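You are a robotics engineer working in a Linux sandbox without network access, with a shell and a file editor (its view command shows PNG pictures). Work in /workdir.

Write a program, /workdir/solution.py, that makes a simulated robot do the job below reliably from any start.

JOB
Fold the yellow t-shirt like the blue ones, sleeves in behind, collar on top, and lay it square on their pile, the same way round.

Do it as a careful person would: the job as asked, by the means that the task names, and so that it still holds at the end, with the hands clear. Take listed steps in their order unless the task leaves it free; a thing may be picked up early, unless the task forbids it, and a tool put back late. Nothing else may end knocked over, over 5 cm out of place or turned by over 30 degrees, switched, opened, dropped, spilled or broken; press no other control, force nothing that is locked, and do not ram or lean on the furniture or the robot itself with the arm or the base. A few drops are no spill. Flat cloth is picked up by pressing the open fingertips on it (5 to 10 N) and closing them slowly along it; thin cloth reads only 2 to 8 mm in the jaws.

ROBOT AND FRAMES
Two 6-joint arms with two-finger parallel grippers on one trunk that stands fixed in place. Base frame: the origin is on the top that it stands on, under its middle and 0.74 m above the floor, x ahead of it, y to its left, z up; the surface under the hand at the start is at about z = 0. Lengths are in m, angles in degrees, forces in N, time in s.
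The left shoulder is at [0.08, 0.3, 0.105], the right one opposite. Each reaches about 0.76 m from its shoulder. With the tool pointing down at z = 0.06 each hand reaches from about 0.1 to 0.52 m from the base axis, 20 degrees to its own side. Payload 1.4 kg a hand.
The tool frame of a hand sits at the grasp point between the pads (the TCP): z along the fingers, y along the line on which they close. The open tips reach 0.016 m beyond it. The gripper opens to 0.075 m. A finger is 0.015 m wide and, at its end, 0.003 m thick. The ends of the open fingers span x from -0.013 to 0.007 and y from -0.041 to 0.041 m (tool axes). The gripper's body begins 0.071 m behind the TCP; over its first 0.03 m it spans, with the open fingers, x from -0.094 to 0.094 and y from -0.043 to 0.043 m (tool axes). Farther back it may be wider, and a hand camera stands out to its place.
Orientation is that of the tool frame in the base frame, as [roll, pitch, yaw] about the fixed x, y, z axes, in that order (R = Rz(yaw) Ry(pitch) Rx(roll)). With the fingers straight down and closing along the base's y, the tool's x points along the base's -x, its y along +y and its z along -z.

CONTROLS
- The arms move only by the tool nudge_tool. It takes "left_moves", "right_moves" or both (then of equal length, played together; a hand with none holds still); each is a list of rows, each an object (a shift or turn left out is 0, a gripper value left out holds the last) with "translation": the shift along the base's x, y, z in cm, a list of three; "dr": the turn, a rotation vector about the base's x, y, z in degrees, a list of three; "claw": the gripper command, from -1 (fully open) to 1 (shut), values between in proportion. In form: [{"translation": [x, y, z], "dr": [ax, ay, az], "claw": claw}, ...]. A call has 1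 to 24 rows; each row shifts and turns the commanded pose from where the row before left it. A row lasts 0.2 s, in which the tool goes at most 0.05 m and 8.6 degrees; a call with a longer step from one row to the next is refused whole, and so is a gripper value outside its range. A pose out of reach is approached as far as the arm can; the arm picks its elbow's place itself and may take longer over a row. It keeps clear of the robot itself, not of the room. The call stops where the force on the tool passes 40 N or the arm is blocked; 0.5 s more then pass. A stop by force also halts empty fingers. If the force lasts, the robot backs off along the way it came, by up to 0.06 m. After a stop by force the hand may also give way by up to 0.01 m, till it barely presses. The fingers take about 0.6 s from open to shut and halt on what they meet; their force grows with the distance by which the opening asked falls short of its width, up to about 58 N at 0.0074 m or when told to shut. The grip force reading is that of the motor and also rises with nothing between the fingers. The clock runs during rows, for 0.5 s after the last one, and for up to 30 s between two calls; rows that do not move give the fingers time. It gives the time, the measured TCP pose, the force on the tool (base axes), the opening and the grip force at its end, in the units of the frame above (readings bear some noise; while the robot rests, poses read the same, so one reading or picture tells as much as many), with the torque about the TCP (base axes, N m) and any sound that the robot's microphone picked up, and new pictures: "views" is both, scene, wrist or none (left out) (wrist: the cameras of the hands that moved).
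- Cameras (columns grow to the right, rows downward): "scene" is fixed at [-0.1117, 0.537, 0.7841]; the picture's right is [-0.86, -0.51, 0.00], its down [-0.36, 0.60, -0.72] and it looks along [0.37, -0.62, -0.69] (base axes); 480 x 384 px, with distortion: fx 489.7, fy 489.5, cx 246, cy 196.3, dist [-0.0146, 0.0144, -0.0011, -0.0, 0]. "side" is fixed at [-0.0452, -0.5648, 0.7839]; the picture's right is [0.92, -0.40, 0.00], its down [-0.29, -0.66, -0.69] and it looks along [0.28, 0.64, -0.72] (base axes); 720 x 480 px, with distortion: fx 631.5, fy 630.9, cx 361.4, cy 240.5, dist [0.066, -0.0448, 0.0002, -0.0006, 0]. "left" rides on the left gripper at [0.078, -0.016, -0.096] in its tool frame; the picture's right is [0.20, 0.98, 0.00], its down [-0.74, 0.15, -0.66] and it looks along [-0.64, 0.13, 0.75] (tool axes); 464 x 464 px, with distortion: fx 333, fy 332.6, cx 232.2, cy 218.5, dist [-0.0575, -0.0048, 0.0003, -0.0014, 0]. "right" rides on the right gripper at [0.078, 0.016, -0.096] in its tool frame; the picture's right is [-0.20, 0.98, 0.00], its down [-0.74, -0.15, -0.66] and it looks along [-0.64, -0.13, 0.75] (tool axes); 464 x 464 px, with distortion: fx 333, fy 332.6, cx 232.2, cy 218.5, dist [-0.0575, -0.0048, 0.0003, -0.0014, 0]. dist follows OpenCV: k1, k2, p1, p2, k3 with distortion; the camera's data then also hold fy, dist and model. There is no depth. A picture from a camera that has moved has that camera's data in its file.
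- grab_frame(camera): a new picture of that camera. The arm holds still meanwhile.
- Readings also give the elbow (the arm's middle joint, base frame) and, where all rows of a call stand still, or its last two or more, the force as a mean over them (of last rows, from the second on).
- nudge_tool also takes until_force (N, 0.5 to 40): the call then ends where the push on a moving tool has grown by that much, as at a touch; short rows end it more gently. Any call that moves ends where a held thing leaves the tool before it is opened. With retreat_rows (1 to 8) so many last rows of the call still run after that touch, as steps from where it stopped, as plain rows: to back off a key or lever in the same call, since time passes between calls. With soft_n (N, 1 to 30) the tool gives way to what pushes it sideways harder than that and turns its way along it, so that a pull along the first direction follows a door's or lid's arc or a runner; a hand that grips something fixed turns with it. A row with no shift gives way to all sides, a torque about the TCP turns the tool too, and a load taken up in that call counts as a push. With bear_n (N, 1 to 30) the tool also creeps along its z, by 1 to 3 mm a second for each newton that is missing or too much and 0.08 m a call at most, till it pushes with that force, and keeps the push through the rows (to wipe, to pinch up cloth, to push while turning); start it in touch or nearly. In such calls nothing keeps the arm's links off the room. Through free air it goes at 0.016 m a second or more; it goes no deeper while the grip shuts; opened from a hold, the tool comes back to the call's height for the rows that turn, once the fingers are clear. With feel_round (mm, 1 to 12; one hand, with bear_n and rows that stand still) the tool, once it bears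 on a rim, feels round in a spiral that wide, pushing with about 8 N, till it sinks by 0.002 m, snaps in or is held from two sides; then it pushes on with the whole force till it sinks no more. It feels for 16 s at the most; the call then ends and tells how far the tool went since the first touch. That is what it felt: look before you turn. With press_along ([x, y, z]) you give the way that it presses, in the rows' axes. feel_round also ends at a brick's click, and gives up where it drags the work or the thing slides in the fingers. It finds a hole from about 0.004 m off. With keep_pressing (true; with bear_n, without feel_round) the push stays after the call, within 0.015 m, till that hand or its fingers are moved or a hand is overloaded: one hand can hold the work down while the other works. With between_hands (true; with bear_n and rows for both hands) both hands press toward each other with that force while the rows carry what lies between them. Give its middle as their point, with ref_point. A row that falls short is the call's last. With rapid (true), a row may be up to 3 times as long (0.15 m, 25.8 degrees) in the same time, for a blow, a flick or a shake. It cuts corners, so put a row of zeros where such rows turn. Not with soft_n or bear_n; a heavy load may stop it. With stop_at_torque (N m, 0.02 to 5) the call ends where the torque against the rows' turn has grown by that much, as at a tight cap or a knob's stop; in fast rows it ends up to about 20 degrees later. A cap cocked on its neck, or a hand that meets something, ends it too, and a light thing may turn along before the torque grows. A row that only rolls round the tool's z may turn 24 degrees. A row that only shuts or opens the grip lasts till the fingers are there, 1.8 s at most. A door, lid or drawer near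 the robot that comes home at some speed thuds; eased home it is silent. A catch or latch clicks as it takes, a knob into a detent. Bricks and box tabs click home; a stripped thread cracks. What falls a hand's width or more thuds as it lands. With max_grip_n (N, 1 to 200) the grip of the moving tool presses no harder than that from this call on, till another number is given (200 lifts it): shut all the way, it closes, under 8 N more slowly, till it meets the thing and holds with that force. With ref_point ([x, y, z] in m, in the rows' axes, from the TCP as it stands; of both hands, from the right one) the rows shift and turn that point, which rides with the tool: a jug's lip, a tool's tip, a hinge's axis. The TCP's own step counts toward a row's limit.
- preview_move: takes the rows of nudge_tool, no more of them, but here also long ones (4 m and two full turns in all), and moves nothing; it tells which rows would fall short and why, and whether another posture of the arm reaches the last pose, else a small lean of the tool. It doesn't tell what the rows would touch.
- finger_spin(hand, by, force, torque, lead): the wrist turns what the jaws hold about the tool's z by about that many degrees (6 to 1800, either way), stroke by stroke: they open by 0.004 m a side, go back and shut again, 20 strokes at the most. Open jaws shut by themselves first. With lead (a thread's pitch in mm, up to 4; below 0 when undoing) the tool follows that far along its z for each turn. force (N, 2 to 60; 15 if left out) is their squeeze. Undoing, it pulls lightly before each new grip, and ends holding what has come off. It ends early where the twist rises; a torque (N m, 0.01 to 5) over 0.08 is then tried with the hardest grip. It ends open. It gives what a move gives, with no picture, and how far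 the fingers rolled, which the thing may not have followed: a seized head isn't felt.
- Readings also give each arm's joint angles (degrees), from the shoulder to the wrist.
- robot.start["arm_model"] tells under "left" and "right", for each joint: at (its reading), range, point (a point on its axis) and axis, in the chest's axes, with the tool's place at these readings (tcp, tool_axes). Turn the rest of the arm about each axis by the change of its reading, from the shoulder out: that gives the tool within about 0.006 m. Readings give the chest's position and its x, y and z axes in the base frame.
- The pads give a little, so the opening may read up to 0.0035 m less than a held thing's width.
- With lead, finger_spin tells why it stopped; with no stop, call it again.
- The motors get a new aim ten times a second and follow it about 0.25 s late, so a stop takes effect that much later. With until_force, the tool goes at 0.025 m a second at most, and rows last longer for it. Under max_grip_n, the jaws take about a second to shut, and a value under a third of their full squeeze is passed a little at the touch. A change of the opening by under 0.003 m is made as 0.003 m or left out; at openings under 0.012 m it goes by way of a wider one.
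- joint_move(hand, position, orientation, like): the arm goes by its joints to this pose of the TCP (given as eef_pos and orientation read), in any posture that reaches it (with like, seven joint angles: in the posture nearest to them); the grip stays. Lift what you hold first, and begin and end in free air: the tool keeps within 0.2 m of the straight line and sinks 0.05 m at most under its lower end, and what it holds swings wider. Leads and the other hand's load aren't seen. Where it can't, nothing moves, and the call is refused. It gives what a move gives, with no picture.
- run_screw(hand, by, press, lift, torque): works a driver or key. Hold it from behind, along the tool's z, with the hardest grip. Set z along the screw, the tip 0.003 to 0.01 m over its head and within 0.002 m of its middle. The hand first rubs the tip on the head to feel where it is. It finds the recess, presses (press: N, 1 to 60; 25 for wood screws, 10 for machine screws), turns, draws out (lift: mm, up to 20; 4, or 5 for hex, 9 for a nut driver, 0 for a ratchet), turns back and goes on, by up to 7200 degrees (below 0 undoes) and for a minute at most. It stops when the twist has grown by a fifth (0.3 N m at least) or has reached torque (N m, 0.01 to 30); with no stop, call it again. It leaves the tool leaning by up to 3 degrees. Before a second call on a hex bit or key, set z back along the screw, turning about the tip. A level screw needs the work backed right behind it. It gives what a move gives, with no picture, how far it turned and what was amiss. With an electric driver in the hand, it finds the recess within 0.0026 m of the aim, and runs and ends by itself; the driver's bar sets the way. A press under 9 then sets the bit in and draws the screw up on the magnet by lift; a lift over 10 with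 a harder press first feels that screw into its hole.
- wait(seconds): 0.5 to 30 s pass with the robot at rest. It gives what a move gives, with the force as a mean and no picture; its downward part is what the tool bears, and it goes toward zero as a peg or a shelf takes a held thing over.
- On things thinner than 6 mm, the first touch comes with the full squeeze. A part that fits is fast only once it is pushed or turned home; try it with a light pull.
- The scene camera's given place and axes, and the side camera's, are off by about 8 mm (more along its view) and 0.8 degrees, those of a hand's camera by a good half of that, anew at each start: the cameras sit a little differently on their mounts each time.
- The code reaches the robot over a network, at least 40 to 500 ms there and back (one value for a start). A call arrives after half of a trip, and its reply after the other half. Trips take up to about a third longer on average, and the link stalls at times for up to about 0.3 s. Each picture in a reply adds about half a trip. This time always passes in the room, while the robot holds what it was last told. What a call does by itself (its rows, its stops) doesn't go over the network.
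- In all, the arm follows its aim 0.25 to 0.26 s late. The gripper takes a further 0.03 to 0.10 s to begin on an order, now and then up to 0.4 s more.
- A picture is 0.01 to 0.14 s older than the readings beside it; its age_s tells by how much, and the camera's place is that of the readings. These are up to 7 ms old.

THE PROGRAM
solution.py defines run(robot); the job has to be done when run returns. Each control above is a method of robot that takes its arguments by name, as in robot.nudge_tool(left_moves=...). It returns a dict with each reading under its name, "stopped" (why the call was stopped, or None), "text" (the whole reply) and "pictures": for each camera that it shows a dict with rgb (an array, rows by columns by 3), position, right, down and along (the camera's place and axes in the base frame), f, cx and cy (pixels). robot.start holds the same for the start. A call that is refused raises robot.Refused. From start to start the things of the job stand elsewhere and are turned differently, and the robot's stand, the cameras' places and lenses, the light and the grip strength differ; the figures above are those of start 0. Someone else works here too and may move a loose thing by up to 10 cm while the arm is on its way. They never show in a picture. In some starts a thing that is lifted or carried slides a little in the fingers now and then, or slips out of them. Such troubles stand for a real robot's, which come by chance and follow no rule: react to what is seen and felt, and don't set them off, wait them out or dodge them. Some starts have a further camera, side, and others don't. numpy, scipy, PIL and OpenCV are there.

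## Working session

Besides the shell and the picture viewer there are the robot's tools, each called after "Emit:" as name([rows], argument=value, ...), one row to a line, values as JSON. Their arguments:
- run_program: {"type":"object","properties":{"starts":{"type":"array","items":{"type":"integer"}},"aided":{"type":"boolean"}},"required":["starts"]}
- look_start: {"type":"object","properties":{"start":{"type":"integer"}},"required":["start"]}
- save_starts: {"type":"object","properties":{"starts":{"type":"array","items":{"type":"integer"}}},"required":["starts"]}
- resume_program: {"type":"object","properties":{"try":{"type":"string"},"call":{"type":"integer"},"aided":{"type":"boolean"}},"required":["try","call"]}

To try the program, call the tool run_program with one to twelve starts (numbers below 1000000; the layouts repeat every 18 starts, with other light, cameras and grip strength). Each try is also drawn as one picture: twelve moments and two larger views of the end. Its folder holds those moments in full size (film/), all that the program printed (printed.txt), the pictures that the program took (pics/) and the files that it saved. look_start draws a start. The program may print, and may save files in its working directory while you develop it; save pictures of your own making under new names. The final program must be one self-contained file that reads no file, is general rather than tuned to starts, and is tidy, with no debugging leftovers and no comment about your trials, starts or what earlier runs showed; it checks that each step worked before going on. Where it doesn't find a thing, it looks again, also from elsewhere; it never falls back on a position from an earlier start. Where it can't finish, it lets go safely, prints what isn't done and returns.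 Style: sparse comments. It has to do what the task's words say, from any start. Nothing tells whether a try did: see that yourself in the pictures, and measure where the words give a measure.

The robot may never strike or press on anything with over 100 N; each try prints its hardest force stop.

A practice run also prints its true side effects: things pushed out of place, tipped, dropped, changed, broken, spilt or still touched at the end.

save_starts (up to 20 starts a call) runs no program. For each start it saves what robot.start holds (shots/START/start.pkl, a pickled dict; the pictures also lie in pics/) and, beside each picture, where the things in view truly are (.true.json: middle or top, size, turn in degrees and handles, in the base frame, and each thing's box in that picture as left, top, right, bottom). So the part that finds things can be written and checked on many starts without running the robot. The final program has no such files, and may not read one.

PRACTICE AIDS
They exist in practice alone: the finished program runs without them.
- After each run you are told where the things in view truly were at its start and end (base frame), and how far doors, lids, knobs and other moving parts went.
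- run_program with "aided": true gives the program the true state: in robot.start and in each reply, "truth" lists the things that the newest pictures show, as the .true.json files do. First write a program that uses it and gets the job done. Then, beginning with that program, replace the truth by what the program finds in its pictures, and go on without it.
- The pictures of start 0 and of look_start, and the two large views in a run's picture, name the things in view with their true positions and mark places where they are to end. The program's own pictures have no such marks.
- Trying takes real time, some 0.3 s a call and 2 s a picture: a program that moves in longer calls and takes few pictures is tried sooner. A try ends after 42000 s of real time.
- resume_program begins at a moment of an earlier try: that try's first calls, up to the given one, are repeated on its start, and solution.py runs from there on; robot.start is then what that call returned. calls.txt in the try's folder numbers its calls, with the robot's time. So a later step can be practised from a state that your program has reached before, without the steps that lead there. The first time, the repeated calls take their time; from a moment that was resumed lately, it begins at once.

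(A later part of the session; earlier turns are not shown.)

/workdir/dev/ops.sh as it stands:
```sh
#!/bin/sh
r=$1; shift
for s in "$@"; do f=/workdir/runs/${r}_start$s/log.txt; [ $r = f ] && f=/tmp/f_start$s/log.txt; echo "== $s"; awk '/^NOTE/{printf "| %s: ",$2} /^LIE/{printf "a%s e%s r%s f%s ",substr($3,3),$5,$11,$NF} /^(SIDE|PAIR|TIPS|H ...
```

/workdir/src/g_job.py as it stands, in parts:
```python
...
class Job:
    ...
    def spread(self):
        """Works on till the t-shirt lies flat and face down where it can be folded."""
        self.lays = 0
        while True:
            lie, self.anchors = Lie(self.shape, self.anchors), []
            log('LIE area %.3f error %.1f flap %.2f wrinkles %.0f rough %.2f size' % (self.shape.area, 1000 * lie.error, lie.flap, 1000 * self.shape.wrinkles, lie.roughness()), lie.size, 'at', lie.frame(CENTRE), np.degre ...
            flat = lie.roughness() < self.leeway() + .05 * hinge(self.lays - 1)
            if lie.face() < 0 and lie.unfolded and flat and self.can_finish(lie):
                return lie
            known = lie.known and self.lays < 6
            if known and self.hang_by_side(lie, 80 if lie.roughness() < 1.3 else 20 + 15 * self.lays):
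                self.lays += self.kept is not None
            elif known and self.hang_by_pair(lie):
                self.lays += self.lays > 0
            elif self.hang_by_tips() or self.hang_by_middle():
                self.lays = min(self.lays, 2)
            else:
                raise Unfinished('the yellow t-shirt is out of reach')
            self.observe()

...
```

Emit:
run_program(starts=[253,257,262,252,260,265,274,277,287,272,282,284], aided=true)

```text
start 253: the program ran to its end; ended at 1004 s after 204 calls; force stops 0; side effects: none; picture: runs/021_start253/film.png
truly, at the start (base frame, m): yellow t-shirt middle [0.259, -0.016, 0.028], its own corners (two of the hem, then the upper outer ends) [[0.233, 0.046, 0.002], [0.298, 0.03, 0.002], [0.343, -0.005, 0.001], [0.236, -0.038, 0.001]], the middle of its top edge [0.329, -0.035, 0.02], 23% lying open; folded blue t-shirt middle [0.554, -0.04, 0.03], turned -180.0 degrees; folded blue t-shirt middle [0.559, -0.046, 0.01], turned 177.0 degrees
truly, at the end (base frame, m): yellow t-shirt middle [0.586, -0.036, 0.052], its own corners (two of the hem, then the upper outer ends) [[0.697, -0.084, 0.015], [0.547, -0.109, 0.044], [0.592, -0.111, 0.045], [0.616, -0.053, 0.046]], the middle of its top edge [0.591, -0.139, 0.042], 31% lying open
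time

start 257: the program ran to its end; ended at 842 s after 178 calls; force stops 0; side effects: none; picture: runs/021_start257/film.png
truly, at the start (base frame, m): yellow t-shirt middle [0.206, -0.076, 0.028], its own corners (two of the hem, then the upper outer ends) [[0.243, -0.02, 0.002], [0.265, -0.083, 0.002], [0.26, -0.14, 0.001], [0.174, -0.068, 0.001]], the middle of its top edge [0.227, -0.145, 0.02], 23% lying open; folded blue t-shirt middle [0.46, -0.148, 0.03], turned 143.0 degrees; folded blue t-shirt middle [0.463, -0.158, 0.01], turned 140.0 degrees
truly, at the end (base frame, m): yellow t-shirt middle [0.314, 0.255, 0.006], its own corners (two of the hem, then the upper outer ends) [[0.165, 0.161, 0.009], [0.335, 0.097, 0.002], [0.52, 0.18, 0.002], [0.183, 0.454, 0.009]], the middle of its top edge [0.4, 0.375, -0.008], 79% lying open
neat at 13
time

start 262: the program ran to its end; ended at 896 s after 180 calls; force stops 0; side effects: none; picture: runs/021_start262/film.png
truly, at the start (base frame, m): yellow t-shirt middle [0.152, 0.023, 0.028], its own corners (two of the hem, then the upper outer ends) [[0.121, 0.083, 0.002], [0.187, 0.073, 0.002], [0.235, 0.041, 0.001], [0.131, -0.001, 0.001]], the middle of its top edge [0.224, 0.01, 0.02], 23% lying open; folded blue t-shirt middle [0.451, 0.195, 0.03], turned 157.0 degrees; folded blue t-shirt middle [0.453, 0.193, 0.01], turned 154.0 degrees
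truly, at the end (base frame, m): yellow t-shirt middle [0.341, 0.047, 0.014], its own corners (two of the hem, then the upper outer ends) [[0.525, 0.04, 0.013], [0.408, -0.152, 0.002], [0.196, -0.072, 0.003], [0.322, 0.244, 0.02]], the middle of its top edge [0.226, 0.111, 0.002], 69% lying open; folded blue t-shirt middle [0.451, 0.195, 0.03], turned 157.0 degrees; folded blue t-shirt middle [0.453, 0.193, 0.01], turned 154.0 degrees
time

start 252: the program ran to its end; ended at 841 s after 169 calls; force stops 0; side effects: none; picture: runs/021_start252/film.png
truly, at the start (base frame, m): yellow t-shirt middle [0.173, -0.074, 0.028], its own corners (two of the hem, then the upper outer ends) [[0.151, -0.011, 0.002], [0.215, -0.03, 0.002], [0.258, -0.069, 0.001], [0.149, -0.095, 0.001]], the middle of its top edge [0.242, -0.097, 0.02], 23% lying open; folded blue t-shirt middle [0.388, 0.016, 0.03], turned -156.0 degrees; folded blue t-shirt middle [0.398, 0.014, 0.01], turned -159.0 degrees
truly, at the end (base frame, m): yellow t-shirt middle [0.214, 0.109, 0.011], its own corners (two of the hem, then the upper outer ends) [[0.194, 0.326, 0.012], [0.385, 0.212, 0.002], [0.351, -0.076, 0.044], [0.048, 0.121, 0.001]], the middle of its top edge [0.139, -0.029, 0.002], 80% lying open; folded blue t-shirt middle [0.417, -0.03, 0.03], turned -163.0 degrees; folded blue t-shirt middle [0.401, 0.01, 0.01], turned -161.0 degrees
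time

start 260: the program ran to its end; ended at 833 s after 171 calls; force stops 0; side effects: none; picture: runs/021_start260/film.png
truly, at the start (base frame, m): yellow t-shirt middle [0.214, -0.042, 0.028], its own corners (two of the hem, then the upper outer ends) [[0.181, 0.017, 0.002], [0.247, 0.008, 0.002], [0.296, -0.023, 0.001], [0.193, -0.066, 0.001]], the middle of its top edge [0.285, -0.054, 0.02], 23% lying open; folded blue t-shirt middle [0.494, 0.023, 0.03], turned 162.0 degrees; folded blue t-shirt middle [0.496, 0.019, 0.01], turned 159.0 degrees
truly, at the end (base frame, m): yellow t-shirt middle [0.495, 0.02, 0.053], its own corners (two of the hem, then the upper outer ends) [[0.512, -0.027, 0.045], [0.443, -0.009, 0.049], [0.499, -0.051, 0.042], [0.466, -0.069, 0.042]], the middle of its top edge [0.45, -0.082, 0.029], 31% lying open; folded blue t-shirt middle [0.494, 0.023, 0.03], turned 162.0 degrees; folded blue t-shirt middle [0.496, 0.019, 0.01], turned 159.0 degrees
neat at 20
done 20

start 265: the program ran to its end; ended at 842 s after 167 calls; force stops 0; side effects: none; picture: runs/021_start265/film.png
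truly, at the start (base frame, m): yellow t-shirt middle [0.279, -0.036, 0.028], its own corners (two of the hem, then the upper outer ends) [[0.221, -0.069, 0.002], [0.229, -0.003, 0.002], [0.259, 0.046, 0.001], [0.304, -0.057, 0.001]], the middle of its top edge [0.29, 0.036, 0.02], 23% lying open; folded blue t-shirt middle [0.319, 0.223, 0.03], turned -88.0 degrees; folded blue t-shirt middle [0.325, 0.228, 0.01], turned -91.0 degrees; green napkin middle [0.441, -0.426, 0.019], its own corners [[0.454, -0.422, 0.001], [0.481, -0.54, 0.026], [0.506, -0.47, 0.032], [0.342, -0.342, 0.001]], 24% lying open; napkin holder middle [0.27, -0.7, 0.009], turned -90.0 degrees
truly, at the end (base frame, m): yellow t-shirt middle [0.261, -0.087, 0.007], its own corners (two of the hem, then the upper outer ends) [[0.43, 0.065, 0.002], [0.463, -0.201, 0.011], [0.198, -0.296, 0.003], [0.125, 0.114, 0.01]], the middle of its top edge [0.191, -0.09, 0.002], 81% lying open; folded blue t-shirt middle [0.314, 0.228, 0.03], turned -86.0 degrees; folded blue t-shirt middle [0.324, 0.228, 0.01], turned -91.0 degrees
time

start 274: the program ran to its end; ended at 793 s after 173 calls; force stops 0; side effects: none; picture: runs/021_start274/film.png
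truly, at the start (base frame, m): yellow t-shirt middle [0.136, -0.003, 0.028], its own corners (two of the hem, then the upper outer ends) [[0.117, 0.061, 0.002], [0.18, 0.038, 0.002], [0.22, -0.003, 0.001], [0.11, -0.022, 0.001]], the middle of its top edge [0.203, -0.03, 0.02], 23% lying open; folded blue t-shirt middle [0.456, -0.081, 0.03], turned 174.0 degrees; folded blue t-shirt middle [0.461, -0.086, 0.01], turned 172.0 degrees
truly, at the end (base frame, m): yellow t-shirt middle [0.22, -0.159, 0.023], its own corners (two of the hem, then the upper outer ends) [[0.252, -0.14, 0.002], [0.191, -0.185, 0.026], [0.19, -0.145, 0.005], [0.236, -0.116, 0.001]], the middle of its top edge [0.22, -0.134, 0.001], 19% lying open; folded blue t-shirt middle [0.444, -0.071, 0.03], turned 176.0 degrees; folded blue t-shirt middle [0.46, -0.085, 0.01], turned 172.0 degrees
time

start 277: the program ran to its end; ended at 844 s after 150 calls; force stops 0; side effects: none; picture: runs/021_start277/film.png
truly, at the start (base frame, m): yellow t-shirt middle [0.216, -0.072, 0.028], its own corners (two of the hem, then the upper outer ends) [[0.171, -0.022, 0.002], [0.238, -0.016, 0.002], [0.292, -0.035, 0.001], [0.201, -0.1, 0.001]], the middle of its top edge [0.288, -0.068, 0.02], 23% lying open; folded blue t-shirt middle [0.487, 0.101, 0.03], turned -148.0 degrees; folded blue t-shirt middle [0.493, 0.101, 0.01], turned -151.0 degrees
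truly, at the end (base frame, m): yellow t-shirt middle [0.463, 0.119, 0.07], its own corners (two of the hem, then the upper outer ends) [[0.412, 0.138, 0.042], [0.488, 0.016, 0.044], [0.447, 0.131, 0.057], [0.468, 0.111, 0.041]], the middle of its top edge [0.496, 0.074, 0.042], 17% lying open
time

start 287: the program ran to its end; ended at 842 s after 162 calls; force stops 0; side effects: none; picture: runs/021_start287/film.png
truly, at the start (base frame, m): yellow t-shirt middle [0.223, 0.044, 0.028], its own corners (two of the hem, then the upper outer ends) [[0.194, 0.105, 0.002], [0.26, 0.091, 0.002], [0.306, 0.057, 0.001], [0.2, 0.021, 0.001]], the middle of its top edge [0.293, 0.027, 0.02], 23% lying open; folded blue t-shirt middle [0.483, 0.136, 0.03], turned 175.0 degrees; folded blue t-shirt middle [0.487, 0.131, 0.01], turned 172.0 degrees
truly, at the end (base frame, m): yellow t-shirt middle [0.371, -0.138, 0.004], its own corners (two of the hem, then the upper outer ends) [[0.132, -0.078, 0.002], [0.354, 0.085, 0.01], [0.596, -0.065, 0.003], [0.279, -0.352, 0.011]], the middle of its top edge [0.486, -0.265, 0.002], 96% lying open; folded blue t-shirt middle [0.485, 0.137, 0.03], turned 174.0 degrees
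time

start 272: the program ran to its end; ended at 1039 s after 220 calls; force stops 0; side effects: none; picture: runs/021_start272/film.png
truly, at the start (base frame, m): yellow t-shirt middle [0.267, -0.117, 0.028], its own corners (two of the hem, then the upper outer ends) [[0.219, -0.07, 0.002], [0.285, -0.06, 0.002], [0.341, -0.076, 0.001], [0.253, -0.146, 0.001]], the middle of its top edge [0.339, -0.109, 0.02], 23% lying open; folded blue t-shirt middle [0.451, 0.012, 0.03], turned 173.0 degrees; folded blue t-shirt middle [0.456, 0.007, 0.01], turned 171.0 degrees
truly, at the end (base frame, m): yellow t-shirt middle [0.462, 0.032, 0.055], its own corners (two of the hem, then the upper outer ends) [[0.472, -0.021, 0.048], [0.361, -0.026, 0.048], [0.427, 0.006, 0.045], [0.423, -0.02, 0.061]], the middle of its top edge [0.466, -0.072, 0.042], 29% lying open; folded blue t-shirt middle [0.461, 0.02, 0.03], turned 172.0 degrees; folded blue t-shirt middle [0.456, 0.007, 0.01], turned 171.0 degrees
neat at 14
neat at 27
done 27

start 282: the program ran to its end; ended at 804 s after 165 calls; force stops 0; side effects: none; picture: runs/021_start282/film.png
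truly, at the start (base frame, m): yellow t-shirt middle [0.138, -0.062, 0.028], its own corners (two of the hem, then the upper outer ends) [[0.113, 0.001, 0.002], [0.178, -0.016, 0.002], [0.222, -0.053, 0.001], [0.114, -0.083, 0.001]], the middle of its top edge [0.207, -0.082, 0.02], 23% lying open; folded blue t-shirt middle [0.429, 0.096, 0.03], turned 162.0 degrees; folded blue t-shirt middle [0.431, 0.093, 0.01], turned 159.0 degrees
truly, at the end (base frame, m): yellow t-shirt middle [0.299, -0.026, 0.009], its own corners (two of the hem, then the upper outer ends) [[0.078, -0.078, 0.01], [0.284, -0.249, 0.008], [0.526, -0.07, 0.019], [0.225, 0.158, 0.001]], the middle of its top edge [0.342, 0.026, 0.002], 75% lying open; folded blue t-shirt middle [0.437, 0.105, 0.03], turned 162.0 degrees; folded blue t-shirt middle [0.433, 0.094, 0.01], turned 159.0 degrees
time

start 284: the program ran to its end; ended at 821 s after 175 calls; force stops 0; side effects: none; picture: runs/021_start284/film.png
truly, at the start (base frame, m): yellow t-shirt middle [0.322, 0.182, 0.028], its own corners (two of the hem, then the upper outer ends) [[0.276, 0.134, 0.002], [0.265, 0.2, 0.002], [0.28, 0.255, 0.001], [0.352, 0.169, 0.001]], the middle of its top edge [0.313, 0.254, 0.02], 23% lying open; green napkin middle [0.491, -0.176, 0.019], its own corners [[0.504, -0.172, 0.001], [0.531, -0.29, 0.026], [0.556, -0.22, 0.032], [0.392, -0.092, 0.001]], 24% lying open; napkin holder middle [0.32, -0.45, 0.009], turned -90.0 degrees; folded blue t-shirt middle [0.243, 0.407, 0.03], turned -80.0 degrees; folded blue t-shirt middle [0.248, 0.416, 0.01], turned -83.0 degrees; turned post middle [0.143, -0.381, 0.042], turned -90.0 degrees; turned post middle [0.143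, -0.427, 0.042], turned -90.0 degrees; drilled post block middle [0.143, -0.45, 0.011], turned -90.0 degrees
truly, at the end (base frame, m): yellow t-shirt middle [0.288, 0.047, 0.007], its own corners (two of the hem, then the upper outer ends) [[0.469, 0.202, 0.006], [0.469, -0.058, 0.012], [0.234, -0.173, 0.005], [0.183, 0.171, 0.007]], the middle of its top edge [0.13, 0.041, 0.002], 81% lying open
time
```

```bash
cd /workdir && dev/ops.sh 021 253 257 262 252 260 265 | sed 's/UNTIDY the[a-z -]*/UNTIDY /g; s/filled /f/g; s/wrinkles /w/g; s/crooked /c/g; s/rough /R/g; s/ 0\./ ./g; s/-0\./-./g; s/(plans [0-9]*) //g'
```

```text
== 253
| 0: a025 e23.9 r10.32 f0 | 1: a043 e16.5 r8.28 f0 TIPS span0.403 | 2: a062 e9.4 r7.05 f0 PAIR span0.269 | 3: a096 e9.6 r2.39 f1 SIDE | 4: a093 e10.6 r2.79 f1 SIDE | 5: a102 e8.0 r1.76 f-1 SIDE | 6: a107 e9.0 r1.53 f-1 SIDE | 7: a111 e6.1 r0.89 f-1 FOLD | 8: FOLD | 9: BOX .146 .376 f1.00 jut .009 c0.008 w92 R0.77 TOW | 10: BOX .147 .367 f1.00 jut .007 c0.004 w84 R0.75 HALF | 11: PACKET .314 .052 .167 .181 turn -35 f0.99 jut .006 c0.007 w41 R0.39 print .008 .04  CARRY | 12: PACKET .001 .007 .21  .185 turn 4 f0.95 jut .012 c0.028 w34 R1.56 mis 1.07 print .005 .036 UNTIDY | 13: a039 e18.2 r8.73 f1 MIDDLE | 14: a040 e17.5 r8.65 f0 TIPS | 15: a052 e14.7 r7.33 f1 TIPS span0.430 | 16: a055 e11.4 r6.95 f0 | 17: a042 e17.1 r8.48 f0 TIPS span0.410 | 18: a080 e9.6 r4.27 f0 SIDE | 19: a086 e12.7 r3.54 f1 SIDE | 20: a115 e5.5 r0.65 f-1 FOLD | 21: FOLD | 22: BOX .152 .377 f1.00 jut .010 c0.010 w83 R0.47 TOW | 23: BOX .152 .371 f1.00 jut .010 c0.007 w84 R0.47 HALF | 24: PACKET .377 .071 .161 .192 turn -35 f0.99 jut .008 c0.009 w50 R0.51 print -.002  .042 CARRY | 25: PACKET -.011 -.002 .194 .187 turn 0 f0.96 jut .012 c0.025 w29 R0.91 mis 1.00 print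 .008 .034 UNTIDY | 26: a040 e17.8 r8.64 f1 
== 257
| 0: a023 e23.7 r10.55 f0 | 1: a042 e16.4 r8.41 f0 TIPS | 2: a044 e17.7 r8.26 f0 TIPS span0.425 | 3: a074 e8.1 r6.49 f0 SIDE | 4: a086 e8.7 r5.07 f0 SIDE | 5: a077 e12.6 r5.97 f0 SIDE | 6: a087 e10.0 r4.80 f0 PAIR span0.280 | 7: a101 e9.3 r1.85 f-1 SIDE | 8: a109 e5.1 r1.02 f-1 FOLD | 9: FOLD | 10: BOX .145 .358 f0.99 jut .016 c0.014 w47 R0.85 TOW | 11: BOX .153 .367 f1.00 jut .008 c0.007 w63 R0.39 HALF | 12: PACKET .274 .137 .161 .196 turn 6 f0.98 jut .011 c0.013 w57 R0.75 print -.001  .055 CARRY | 13: PACKET -.006 -.    .185 .193 turn -2 f0.93 jut .010 c0.037 w33 R0.69 mis .65 print .009 .051 ON PILE OK UNTIDY practice | 14: a041 e18.3 r8.59 f1 MIDDLE | 15: a045 e18.2 r8.11 f1 TIPS | 16: a044 e16.4 r8.26 f0 TIPS span0.396 | 17: a079 e10.8 r5.93 f0 SIDE | 18: a079 e15.7 r4.28 f0 SIDE | 19: a092 e11.7 r3.75 f-1 SIDE | 20: a085 e14.8 r3.62 f0 SIDE | 21: a090 e14.2 r3.89 f-1 SIDE 
== 262
| 0: a026 e24.0 r10.23 f0 | 1: a044 e14.6 r8.26 f0 TIPS span0.399 | 2: a064 e8.0 r6.04 f0 SIDE | 3: a097 e11.9 r2.39 f-1 SIDE | 4: a103 e8.8 r1.93 f-1 SIDE | 5: a104 e7.7 r1.63 f-1 SIDE SIDE | 6: a110 e8.0 r1.03 f-1 FOLD | 7: FOLD | 8: BOX .151 .371 f0.96 jut .022 c0.043 w73 R1.96 UNTIDY | 9: a055 e10.6 r7.79 f0 | 10: a040 e16.4 r8.72 f0 TIPS | 11: a041 e15.9 r8.52 f0 TIPS span0.350 | 12: a073 e13.8 r5.63 f1 SIDE | 13: a088 e12.0 r3.37 f1 SIDE | 14: a105 e8.2 r1.44 f-1 SIDE | 15: a089 e11.6 r3.20 f-1 SIDE | 16: a109 e6.8 r1.40 f-1 SIDE | 17: a099 e10.2 r2.30 f-1 SIDE | 18: a102 e10.2 r3.00 f-1 | 19: a053 e14.2 r7.77 f0 TIPS span0.430 | 20: a087 e7.2 r5.63 f1 SIDE | 21: a081 e13.1 r4.13 f0 SIDE 
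== 252
| 0: a026 e24.3 r10.26 f0 | 1: a041 e16.9 r8.59 f0 TIPS span0.400 | 2: a062 e9.4 r6.27 f0 SIDE | 3: a076 e14.7 r4.68 f1 SIDE SIDE SIDE SIDE LOST | 4: a046 e16.0 r8.04 f0 TIPS | 5: a045 e16.0 r8.16 f0 TIPS | 6: a045 e15.8 r8.08 f0 TIPS span0.370 | 7: a058 e12.1 r7.24 f0 | 8: a052 e14.2 r7.42 f0 TIPS span0.397 | 9: a075 e11.0 r6.34 f1 SIDE | 10: a094 e12.9 r2.69 f-1 SIDE SIDE SIDE SIDE SIDE SIDE SIDE SIDE SIDE SIDE PAIR span0.248 | 11: a101 e9.5 r1.92 f-1 SIDE | 12: a095 e13.3 r2.50 f-1 SIDE SIDE SIDE SIDE SIDE SIDE SIDE SIDE SIDE SIDE PAIR span0.383 | 13: a058 e9.7 r6.65 f0 | 14: a041 e17.2 r8.51 f0 TIPS span0.395 | 15: a072 e8.4 r6.61 f0 SIDE | 16: a104 e7.6 r1.58 f1 SIDE | 17: a097 e10.5 r2.30 f-1 SIDE | 18: a092 e11.8 r2.92 f-1 SIDE 
== 260
| 0: a028 e23.4 r10.03 f0 | 1: a042 e16.1 r8.43 f0 TIPS span0.403 | 2: a059 e11.0 r7.98 f0 PAIR | 3: a046 e17.0 r8.00 f0 TIPS span0.430 | 4: a073 e8.4 r6.50 f0 SIDE | 5: a112 e6.7 r1.72 f-1 SIDE | 6: a102 e9.0 r2.29 f-1 SIDE | 7: a108 e8.9 r1.99 f-1 SIDE | 8: a109 e7.5 r1.23 f-1 SIDE | 9: a115 e6.2 r0.98 f-1 SIDE LOST | 10: a096 e9.5 r2.65 f-1 | 11: a044 e17.1 r8.17 f0 TIPS span0.430 | 12: a064 e10.6 r6.31 f0 SIDE | 13: a096 e8.4 r2.78 f0 SIDE | 14: a105 e7.5 r1.48 f1 SIDE | 15: a111 e8.3 r1.11 f-1 FOLD | 16: FOLD | 17: BOX .149 .371 f1.00 jut .006 c0.005 w71 R0.61 TOW | 18: BOX .146 .369 f1.00 jut .008 c0.009 w67 R0.76 HALF | 19: PACKET .306 .028 .15  .178 turn -117 f0.99 jut .008 c0.005 w72 R0.90 print .    .054 CARRY | 20: PACKET -.007  .005 .17  .205 turn -5 f0.95 jut .015 c0.024 w38 R0.98 mis .81 print .001 .056 ON PILE OK 
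== 265
| 0: a029 e22.7 r9.88 f0 MISSED | 1: a029 e22.9 r9.90 f0 | 2: a049 e12.7 r7.79 f0 TIPS span0.405 | 3: a053 e12.4 r7.98 f0 | 4: a043 e16.7 r8.33 f0 TIPS span0.417 | 5: a073 e7.5 r5.81 f0 SIDE | 6: a081 e13.8 r4.13 f1 SIDE SIDE | 7: a072 e15.9 r5.08 f1 SIDE | 8: a085 e13.8 r3.67 f-1 PAIR span0.310 | 9: a100 e8.1 r1.98 f-1 SIDE | 10: a114 e4.3 r0.62 f-1 SIDE | 11: a088 e10.5 r3.28 f0 | 12: a045 e16.1 r8.12 f0 TIPS span0.416 | 13: a088 e4.9 r4.27 f0 SIDE | 14: a103 e6.9 r2.00 f1 SIDE SIDE SIDE SIDE SIDE SIDE SIDE SIDE SIDE SIDE PAIR span0.356 | 15: a075 e8.0 r5.94 f1 SIDE | 16: a104 e6.6 r3.17 f-1 SIDE | 17: a093 e8.0 r2.78 f0 | 18: a047 e15.5 r7.93 f0 TIPS span0.396 | 19: a097 e3.7 r2.97 f0 SIDE 
```

```bash
cd /workdir && dev/ops.sh 021 274 277 287 272 282 284 | sed 's/UNTIDY the[a-z -]*/UNTIDY /g; s/filled /f/g; s/wrinkles /w/g; s/crooked /c/g; s/rough /R/g; s/ 0\./ ./g; s/-0\./-./g; s/(plans [0-9]*) //g'
```

```text
== 274
| 0: a026 e23.7 r10.21 f0 | 1: a045 e15.6 r8.13 f0 TIPS span0.406 | 2: a070 e6.2 r5.38 f0 SIDE | 3: a080 e14.5 r4.19 f1 PAIR span0.304 | 4: a087 e11.0 r3.49 f1 SIDE SIDE SIDE | 5: a092 e10.7 r2.87 f-1 SIDE | 6: a100 e8.9 r2.86 f-1 SIDE | 7: a097 e9.6 r2.98 f-1 SIDE | 8: a107 e7.4 r1.80 f-1 | 9: a053 e14.9 r7.22 f0 TIPS span0.430 MISSED | 10: a053 e14.9 r7.25 f0 TIPS span0.423 | 11: a065 e8.3 r6.12 f0 SIDE | 12: a099 e9.3 r2.48 f-1 SIDE | 13: a108 e7.7 r1.15 f-1 FOLD | 14: FOLD | 15: BOX .159 .37  f1.00 jut .017 c0.010 w81 R0.44 TOW | 16: BOX .159 .364 f1.00 jut .014 c0.011 w85 R0.51 HALF | 17: PACKET  .173 -.198 .16  .197 turn 156 f0.99 jut .012 c0.015 w42 R0.83 print -.007  .051 CARRY | 18: PACKET -.015 -.003 .191 .191 turn 7 f0.96 jut .011 c0.029 w33 R0.79 mis 1.38 print -.008  .05  UNTIDY | 19: a041 e19.0 r8.57 f1 MISSED | 20: a040 e18.4 r8.69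 f1 MIDDLE | 21: a020 e24.9 r10.91 f0 TIPS 
== 277
| 0: a027 e23.5 r10.11 f0 | 1: a051 e13.4 r7.50 f0 TIPS span0.411 | 2: a070 e6.5 r5.38 f0 SIDE | 3: a114 e5.5 r1.00 f-1 FOLD | 4: FOLD | 5: BOX .157 .373 f1.00 jut .007 c0.008 w56 R0.38 TOW | 6: BOX .161 .367 f1.00 jut .011 c0.011 w58 R0.48 HALF | 7: PACKET  .294 -.159 .173 .184 turn 172 f0.99 jut .010 c0.014 w25 R0.69 print -.009  .042 CARRY | 8: PACKET -.028  .005 .139 .179 turn -2 f0.97 jut .012 c0.009 w105 R1.35 mis 1.97 print -.006  .034 UNTIDY | 9: a027 e23.9 r10.14 f1 | 10: a033 e20.1 r9.41 f0 TIPS | 11: a040 e17.3 r8.65 f0 TIPS span0.422 | 12: a063 e10.1 r6.08 f0 SIDE | 13: a098 e8.2 r2.60 f1 SIDE | 14: a111 e7.9 r1.00 f-1 FOLD | 15: FOLD | 16: BOX .15  .364 f0.99 jut .009 c0.012 w79 R0.53 TOW | 17: BOX .149 .37  f1.00 jut .008 c0.011 w71 R0.62 HALF | 18: PACKET  .269 -.136 .159 .172 turn 179 f1.00 jut .004 c0.009 w61 R0.70 print -.011  .023 CARRY | 19: PACKET  .011 -.027 .143 .176 turn -41 f0.74 jut .015 c0.045 w125 R2.39 mis 4.21 print False UNTIDY | 20: a019 e23.9 r11.02 f0 
== 287
| 0: a025 e23.8 r10.39 f0 | 1: a042 e16.4 r8.43 f0 TIPS | 2: a046 e15.1 r7.99 f0 TIPS span0.391 | 3: a064 e9.3 r7.05 f0 SIDE | 4: a109 e13.5 r2.19 f-1 SIDE MISSED | 5: a113 e7.2 r0.85 f-1 SIDE MISSED | 6: a113 e7.3 r0.86 f-1 SIDE | 7: a100 e10.1 r2.41 f-1 SIDE | 8: a111 e7.9 r0.93 f-1 FOLD | 9: FOLD | 10: BOX .147 .37  f1.00 jut .011 c0.010 w56 R0.72 TOW | 11: BOX .146 .367 f1.00 jut .011 c0.009 w51 R0.76 HALF | 12: PACKET .281 .033 .149 .218 turn -135 f0.94 jut .010 c0.031 w39 R1.21 print .008 .082 CARRY | 13: PACKET -.004 -.004 .183 .224 turn -3 f0.96 jut .011 c0.028 w25 R1.48 mis 1.12 print .003 .069 UNTIDY | 14: a044 e17.5 r8.26 f1 MIDDLE | 15: a033 e20.9 r9.46 f0 TIPS | 16: a043 e17.9 r8.38 f0 TIPS span0.414 | 17: a063 e8.2 r6.08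 f0 SIDE | 18: a102 e8.4 r1.78 f1 SIDE | 19: a098 e10.3 r2.21 f-1 SIDE | 20: a103 e9.3 r1.62 f-1 SIDE | 21: a112 e6.7 r0.79 f-1 SIDE 
== 272
| 0: a029 e22.2 r9.86 f0 | 1: a043 e16.8 r8.35 f0 TIPS span0.410 | 2: a067 e8.1 r5.65 f0 SIDE SIDE SIDE SIDE SIDE SIDE SIDE SIDE SIDE SIDE SIDE SIDE PAIR span0.418 | 3: a067 e11.5 r6.31 f0 SIDE | 4: a087 e13.8 r4.82 f1 SIDE | 5: a088 e12.2 r4.15 f1 SIDE SIDE SIDE MISSED | 6: a090 e11.9 r4.39 f1 PAIR | 7: a049 e15.5 r7.71 f0 TIPS span0.428 | 8: a095 e6.2 r2.60 f1 SIDE | 9: a114 e7.0 r0.82 f-1 FOLD | 10: FOLD | 11: BOX .158 .372 f1.00 jut .010 c0.007 w53 R0.31 TOW | 12: BOX .155 .369 f1.00 jut .010 c0.005 w55 R0.31 HALF | 13: PACKET  .31  -.038 .171 .196 turn -147 f0.99 jut .012 c0.008 w42 R0.79 print .005 .055 CARRY | 14: PACKET -.004 -.006 .187 .198 turn 0 f0.96 jut .012 c0.026 w30 R0.78 mis .56 print .005 .049 ON PILE OK UNTIDY practice | 15: a041 e18.0 r8.57 f1 MIDDLE | 16: a036 e19.4 r9.15 f0 TIPS | 17: a047 e16.7 r7.85 f0 TIPS span0.430 MISSED | 18: a048 e16.3 r7.74 f0 TIPS span0.430 MISSED | 19: a048 e15.2 r7.82 f0 TIPS span0.396 | 20: a077 e8.6 r5.53 f0 SIDE | 21: a111 e7.7 r0.90 f1 SIDE | 22: a116 e5.9 r0.95 f-1 FOLD | 23: FOLD | 24: BOX .147 .376 f1.00 jut .007 c0.006 w55 R0.71 TOW | 25: BOX .148 .369 f1.00 jut .009 c0.006 w50 R0.69 HALF | 26: PACKET  .318 -.027 .172 .19  turn -150 f0.97 jut .012 c0.014 w63 R0.80 print -.01   .044 CARRY | 27: PACKET -.001 -.008 .18 .19 turn 3 f0.97 jut .013 c0.025 w57 R0.84 mis .51 print -.02   .039 ON PILE OK 
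== 282
| 0: a027 e22.8 r10.16 f0 | 1: a046 e14.6 r8.02 f0 TIPS span0.413 | 2: a070 e7.3 r5.38 f0 SIDE | 3: a103 e7.0 r1.67 f-1 SIDE | 4: a104 e9.0 r1.52 f-1 SIDE | 5: a110 e6.8 r0.93 f-1 SIDE SIDE SIDE SIDE SIDE SIDE SIDE SIDE SIDE SIDE PAIR span0.262 | 6: a095 e10.7 r2.57 f1 SIDE | 7: a095 e9.5 r2.53 f-1 SIDE | 8: a080 e13.6 r4.22 f-1 | 9: a040 e16.7 r8.68 f0 TIPS | 10: a055 e12.2 r7.98 f0 TIPS span0.430 | 11: a077 e7.1 r6.33 f1 SIDE | 12: a102 e9.6 r1.80 f-1 SIDE | 13: a112 e6.1 r0.72 f-1 FOLD | 14: FOLD | 15: BOX .16  .376 f1.00 jut .010 c0.004 w46 R0.22 HALF | 16: PACKET -.059  .281 .168 .194 turn 59 f0.97 jut .012 c0.015 w31 R0.82 print .012 .054 CARRY | 17: PACKET -.007  .005 .202 .197 turn -5 f0.95 jut .012 c0.030 w25 R1.26 mis 1.24 print .02  .049 UNTIDY | 18: a045 e17.7 r8.13 f1 | 19: a044 e16.8 r8.23 f0 TIPS span0.399 | 20: a089 e7.5 r4.27 f1 SIDE 
== 284
| 0: a027 e23.9 r10.12 f0 | 1: a042 e16.5 r8.42 f0 TIPS | 2: a044 e16.6 r8.26 f0 TIPS span0.395 | 3: a054 e11.8 r7.10 f0 | 4: a059 e10.7 r6.60 f0 PAIR span0.267 | 5: a087 e11.8 r3.48 f0 SIDE | 6: a100 e7.1 r2.04 f0 SIDE | 7: a096 e12.1 r2.47 f1 SIDE | 8: a097 e7.4 r2.60 f-1 SIDE | 9: a098 e11.4 r2.40 f-1 SIDE | 10: a100 e11.2 r2.60 f-1 SIDE | 11: a100 e9.3 r2.75 f-1 | 12: a056 e12.2 r7.20 f0 TIPS span0.413 | 13: a046 e15.1 r8.01 f0 | 14: a041 e18.5 r8.54 f1 TIPS | 15: a044 e17.6 r8.24 f0 TIPS span0.389 | 16: a053 e12.8 r7.18 f0 | 17: a042 e16.6 r8.48 f0 TIPS span0.417 | 18: a075 e8.1 r6.66 f0 SIDE | 19: a103 e10.4 r1.72 f-1 SIDE | 20: a098 e9.9 r2.20 f-1 SIDE | 21: a104 e10.3 r2.67 f-1 PAIR span0.241 | 22: a097 e10.2 r2.28 f-1 
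```

```bash
cd /workdir && cat dev/c58.py dev/c64.py dev/c46.py; grep -h "SIDE LAY" runs/021_start262/log.txt | cut -c1-200 | head -5
```

```text
"""side lays, each shown in the frame of its planned site with the held side on the right"""
exec(open('/workdir/dev/use.py').read())
import re
run=sys.argv[1]; H=int(sys.argv[2]); ims=[]; S=H/.5; W=int(S*.56)
for a in sys.argv[3:]:
    s,_,which=a.partition(':'); L=open(f'/workdir/runs/{run}_start{s}/log.txt').read().split('NOTE ')[1:]
    for n in range(len(L)-1):
        if which and n+1 not in eval('range(%s)'%which.replace('_',',')): continue
        ls=[l for l in L[n].split('\n') if l.startswith(('SIDE LAY','PAIR','TIPS'))]
        if not ls or not ls[-1].startswith('SIDE'): continue
        rig,V,e=undump(f'/workdir/runs/{run}_start{s}/step{n+1}.pkl')
        m=re.search(r'site \[\s*(\S+)\s+(\S+?)\s*\] (\S+)',ls[-1]); o=np.array([float(m[1]),float(m[2])]); v=heading(np.radians(float(m[3]))); u=-across(v)
        if not len(e['released']): continue
        u=u*np.sign((np.mean(e['released'],0)-o)@u)
        f=lambda p:tuple((np.array([(np.array(p[:2])-o)@u,-(np.array(p[:2])-o)@v])*S+(W/2,H/2)).round().astype(int).tolist())
        M=cv2.getAffineTransform(np.float32([px(o),px(o+.2*u),px(o+.2*v)]),np.float32([f(o),f(o+.2*u),f(o+.2*v)]))
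        im=show(fused(V,rig.ground(GRID)+.005)); im=cv2.warpAffine(cv2.GaussianBlur(im,(0,0),.6),M,(W,H),flags=cv2.INTER_CUBIC)
        cv2.polylines(im,[np.array([f(o+p[0]*u+p[1]*v) for p in OUTLINE-CENTRE])],True,(200,200,200),1)
        for p in e['released']: cv2.circle(im,f(p),3,(0,0,255),-1)
        t=e['truth']
        if t:
            for p in t['own_corners']: cv2.circle(im,f(p),3,(255,0,255),1)
            cv2.circle(im,f(t['neck']),3,(0,200,0),-1)
        r=re.search(r'rough (\S+)',L[n+1]); sp=re.search(r'span (\S+)',ls[-1])[1]
        cv2.putText(im,'%s.%d r%s'%(s,n+1,r and r[1]),(3,12),0,.42,(255,255,255),1); cv2.putText(im,'%s %s'%(sp,t and t['lies_open']),(3,H-4),0,.42,(255,255,255),1); ims.append(im)
C=int(os.environ.get('C',7)); ims+=[0*ims[0]]*(-len(ims)%C)
cv2.imwrite('/workdir/v/a.png',np.vstack([np.hstack(ims[i:i+C]) for i in range(0,len(ims),C)]))
"""side lays: planned tilt against the true defects"""
exec(open('/workdir/dev/use.py').read())
import re
run=sys.argv[1]; rows=[]
for s in sys.argv[2:]:
    L=open(f'/workdir/runs/{run}_start{s}/log.txt').read().split('NOTE ')[1:]
    for n in range(len(L)-1):
        ls=[l for l in L[n].split('\n') if l.startswith(('SIDE LAY','PAIR','TIPS'))]
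        if not ls or not ls[-1].startswith('SIDE') or 'MISSED' in L[n] or 'LOST' in L[n]: continue
        e=pickle.load(open(f'/workdir/runs/{run}_start{s}/step{n+1}.pkl','rb')); t=e['truth']
        if not t or len(e['anchors'])<2: continue
        (h,H),(c,C)=e['anchors']; sg=np.sign(h[0]); tilt=np.degrees(np.arctan2(abs(c[0])-abs(h[0]),c[1]-h[1]))
        m=re.search(r'site \[\s*(\S+)\s+(\S+?)\s*\] (\S+)',ls[-1]); o=np.array([float(m[1]),float(m[2])]); v=heading(np.radians(float(m[3]))); u=-across(v); u=u*np.sign((H-o)@u)
        F=Frame(o-.19*v,u,v); P=F.own(np.array(t['own_corners']+[t['neck']])[:,:2]); hem=P[:2][np.argsort(P[:2,0])]; cuff=P[2:4][np.argsort(P[2:4,0])]
        flip=re.search(r'face (\S+) then (\S+)',ls[-1])
        rows.append((tilt,'%s.%d'%(s,n+1),'tilt %4.1f'%tilt,(1000*h*(sg,1)).round(),(1000*c*(sg,1)).round(),'face',flip[1],flip[2],'far hem',(1000*hem[0]).round(),'near hem',(1000*hem[1]).round(),'near cuff',(1000*cuff[1]).round(),'neck',(1000*P[4]).round(),t['lies_open']))
for r in sorted(rows,key=lambda r:r[0]): print(*r[1:])
"""before / after pairs in the packet's own way; after at height z with true pile"""
exec(open('/workdir/dev/use.py').read())
import re
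run=sys.argv[1]; H=int(sys.argv[2]); ims=[]; R=float(os.environ.get('R',.16))
def cut(im,o,v):
    u=-across(v); M=cv2.getAffineTransform(np.float32([px(o),px(o+R*u),px(o+R*v)]),np.float32([(H/2,H/2),(H,H/2),(H/2,0)]))
    return cv2.warpAffine(im,M,(H,H),flags=cv2.INTER_CUBIC),lambda p:tuple((np.array([(p[:2]-o)@u,-(p[:2]-o)@v])/R*H/2+H/2).round().astype(int).tolist())
for a in sys.argv[3:]:
    s,ns=a.split(':'); L=open(f'/workdir/runs/{run}_start{s}/log.txt').read().split('NOTE ')
    for n in ns.split(','):
        only=n.endswith('a'); n=int(n.rstrip('a'))
        rig,V,d=undump(f'/workdir/runs/{run}_start{s}/step{n}.pkl'); G=d['grasps']; rel=d['released']
        if not only:
            rig,V,d=undump(f'/workdir/runs/{run}_start{s}/step{n-1}.pkl'); v=list(G.values())[0][1]
            im,f=cut(show(fused(V,rig.ground(GRID)+.018)),d['centre'],v)
            for h,(e,_) in G.items(): cv2.circle(im,f(e),4,(0,0,255) if h=='left' else (255,0,0),-1)
            t=d['truth']
            if t:
                for p in t['corners']: cv2.circle(im,f(np.array(p)),3,(255,255,255),-1)
                for p in t['own_corners']: cv2.circle(im,f(np.array(p)),3,(255,0,255),1)
                cv2.circle(im,f(np.array(t['neck'])),4,(0,200,0),-1); cv2.putText(im,'top %.3f neck z %.3f'%(t['top_z'],t['neck'][2]),(3,H-5),0,.45,(255,255,255),1)
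            cv2.putText(im,'%s.%d'%(s,n-1),(3,14),0,.5,(255,255,255),1); ims.append(im)
        rig,V,d=undump(f'/workdir/runs/{run}_start{s}/step{n}.pkl'); est=rig.pile; B=sorted([x for x in d['all'] or [] if 'blue' in x['name']],key=lambda x:-x['centre'][2])
        B=B or [true_pile(int(s)%18)]
        P=upright(np.array(B[0]['centre'][:2]),heading(np.radians(B[0]['yaw']+90)))
        im,f=cut(show(fused(V,.054)),P.origin,P.v); C=np.array([(-1,-1),(1,-1),(1,1),(-1,1)])*(.0875,.0985)
        cv2.polylines(im,[np.array([f(P(c)) for c in C])],True,(255,255,255),1)
        cv2.polylines(im,[np.array([f(upright(est.middle,est.way)(c)) for c in C])],True,(255,255,0),1)
        for p,col in zip(rel,[(0,0,255),(255,0,0)]): cv2.circle(im,f(np.array(p)),4,col,-1)
        t=d['truth']; cv2.putText(im,'%s.%d'%(s,n),(3,14),0,.5,(255,255,255),1)
        if t:
            for p in t['corners']: cv2.circle(im,f(np.array(p)),3,(255,255,255),-1)
            for p in t['own_corners']: cv2.circle(im,f(np.array(p)),3,(255,0,255),1)
            cv2.circle(im,f(np.array(t['neck'])),4,(0,200,0),-1); cv2.putText(im,'top %.3f neck z %.3f'%(t['top_z'],t['neck'][2]),(3,H-5),0,.45,(255,255,255),1)
        ims.append(im)
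mont(ims,'/workdir/v/a.png',int(os.environ.get('C',6)),H)
SIDE LAY cost 2.6 span 0.295 face 0 then 0 [0.125 0.018] [0.197 0.279] site [ 0.35 -0.18] -60.0 slant 17.0 lead 0.7 again 0
SIDE LAY cost 31.7 span 0.310 face -1 then -1 [0.087 0.019] [0.156 0.296] site [ 0.335 -0.18 ] -60.0 slant 17.0 lead 0.0 again 1
SIDE LAY cost 28.1 span 0.299 face -1 then -1 [0.116 0.044] [0.184 0.309] site [ 0.335 -0.18 ] -60.0 slant 14.5 lead 0.7 again 1
SIDE LAY cost 56.5 span 0.283 face -1 then -1 [-0.085  0.026] [-0.172  0.269] site [0.29 0.  ] -60.0 slant 19.5 lead 0.0 again 0
SIDE LAY cost 76.4 span 0.283 face -1 then -1 [-0.085  0.026] [-0.172  0.269] site [0.32  0.015] -45.0 slant 19.5 lead 0.0 again 0
```

```bash
cd /workdir && C=7 python3 dev/c58.py 021 200 253 257 262 260 274 && cp v/a.png v/b.png && C=5 python3 dev/c46.py 021 290 253:12a,25a 257:13a 260:20a 274:18a 277:8a,19a 287:13a 272:14a,27a 282:17a
```

```text
(no output)
```

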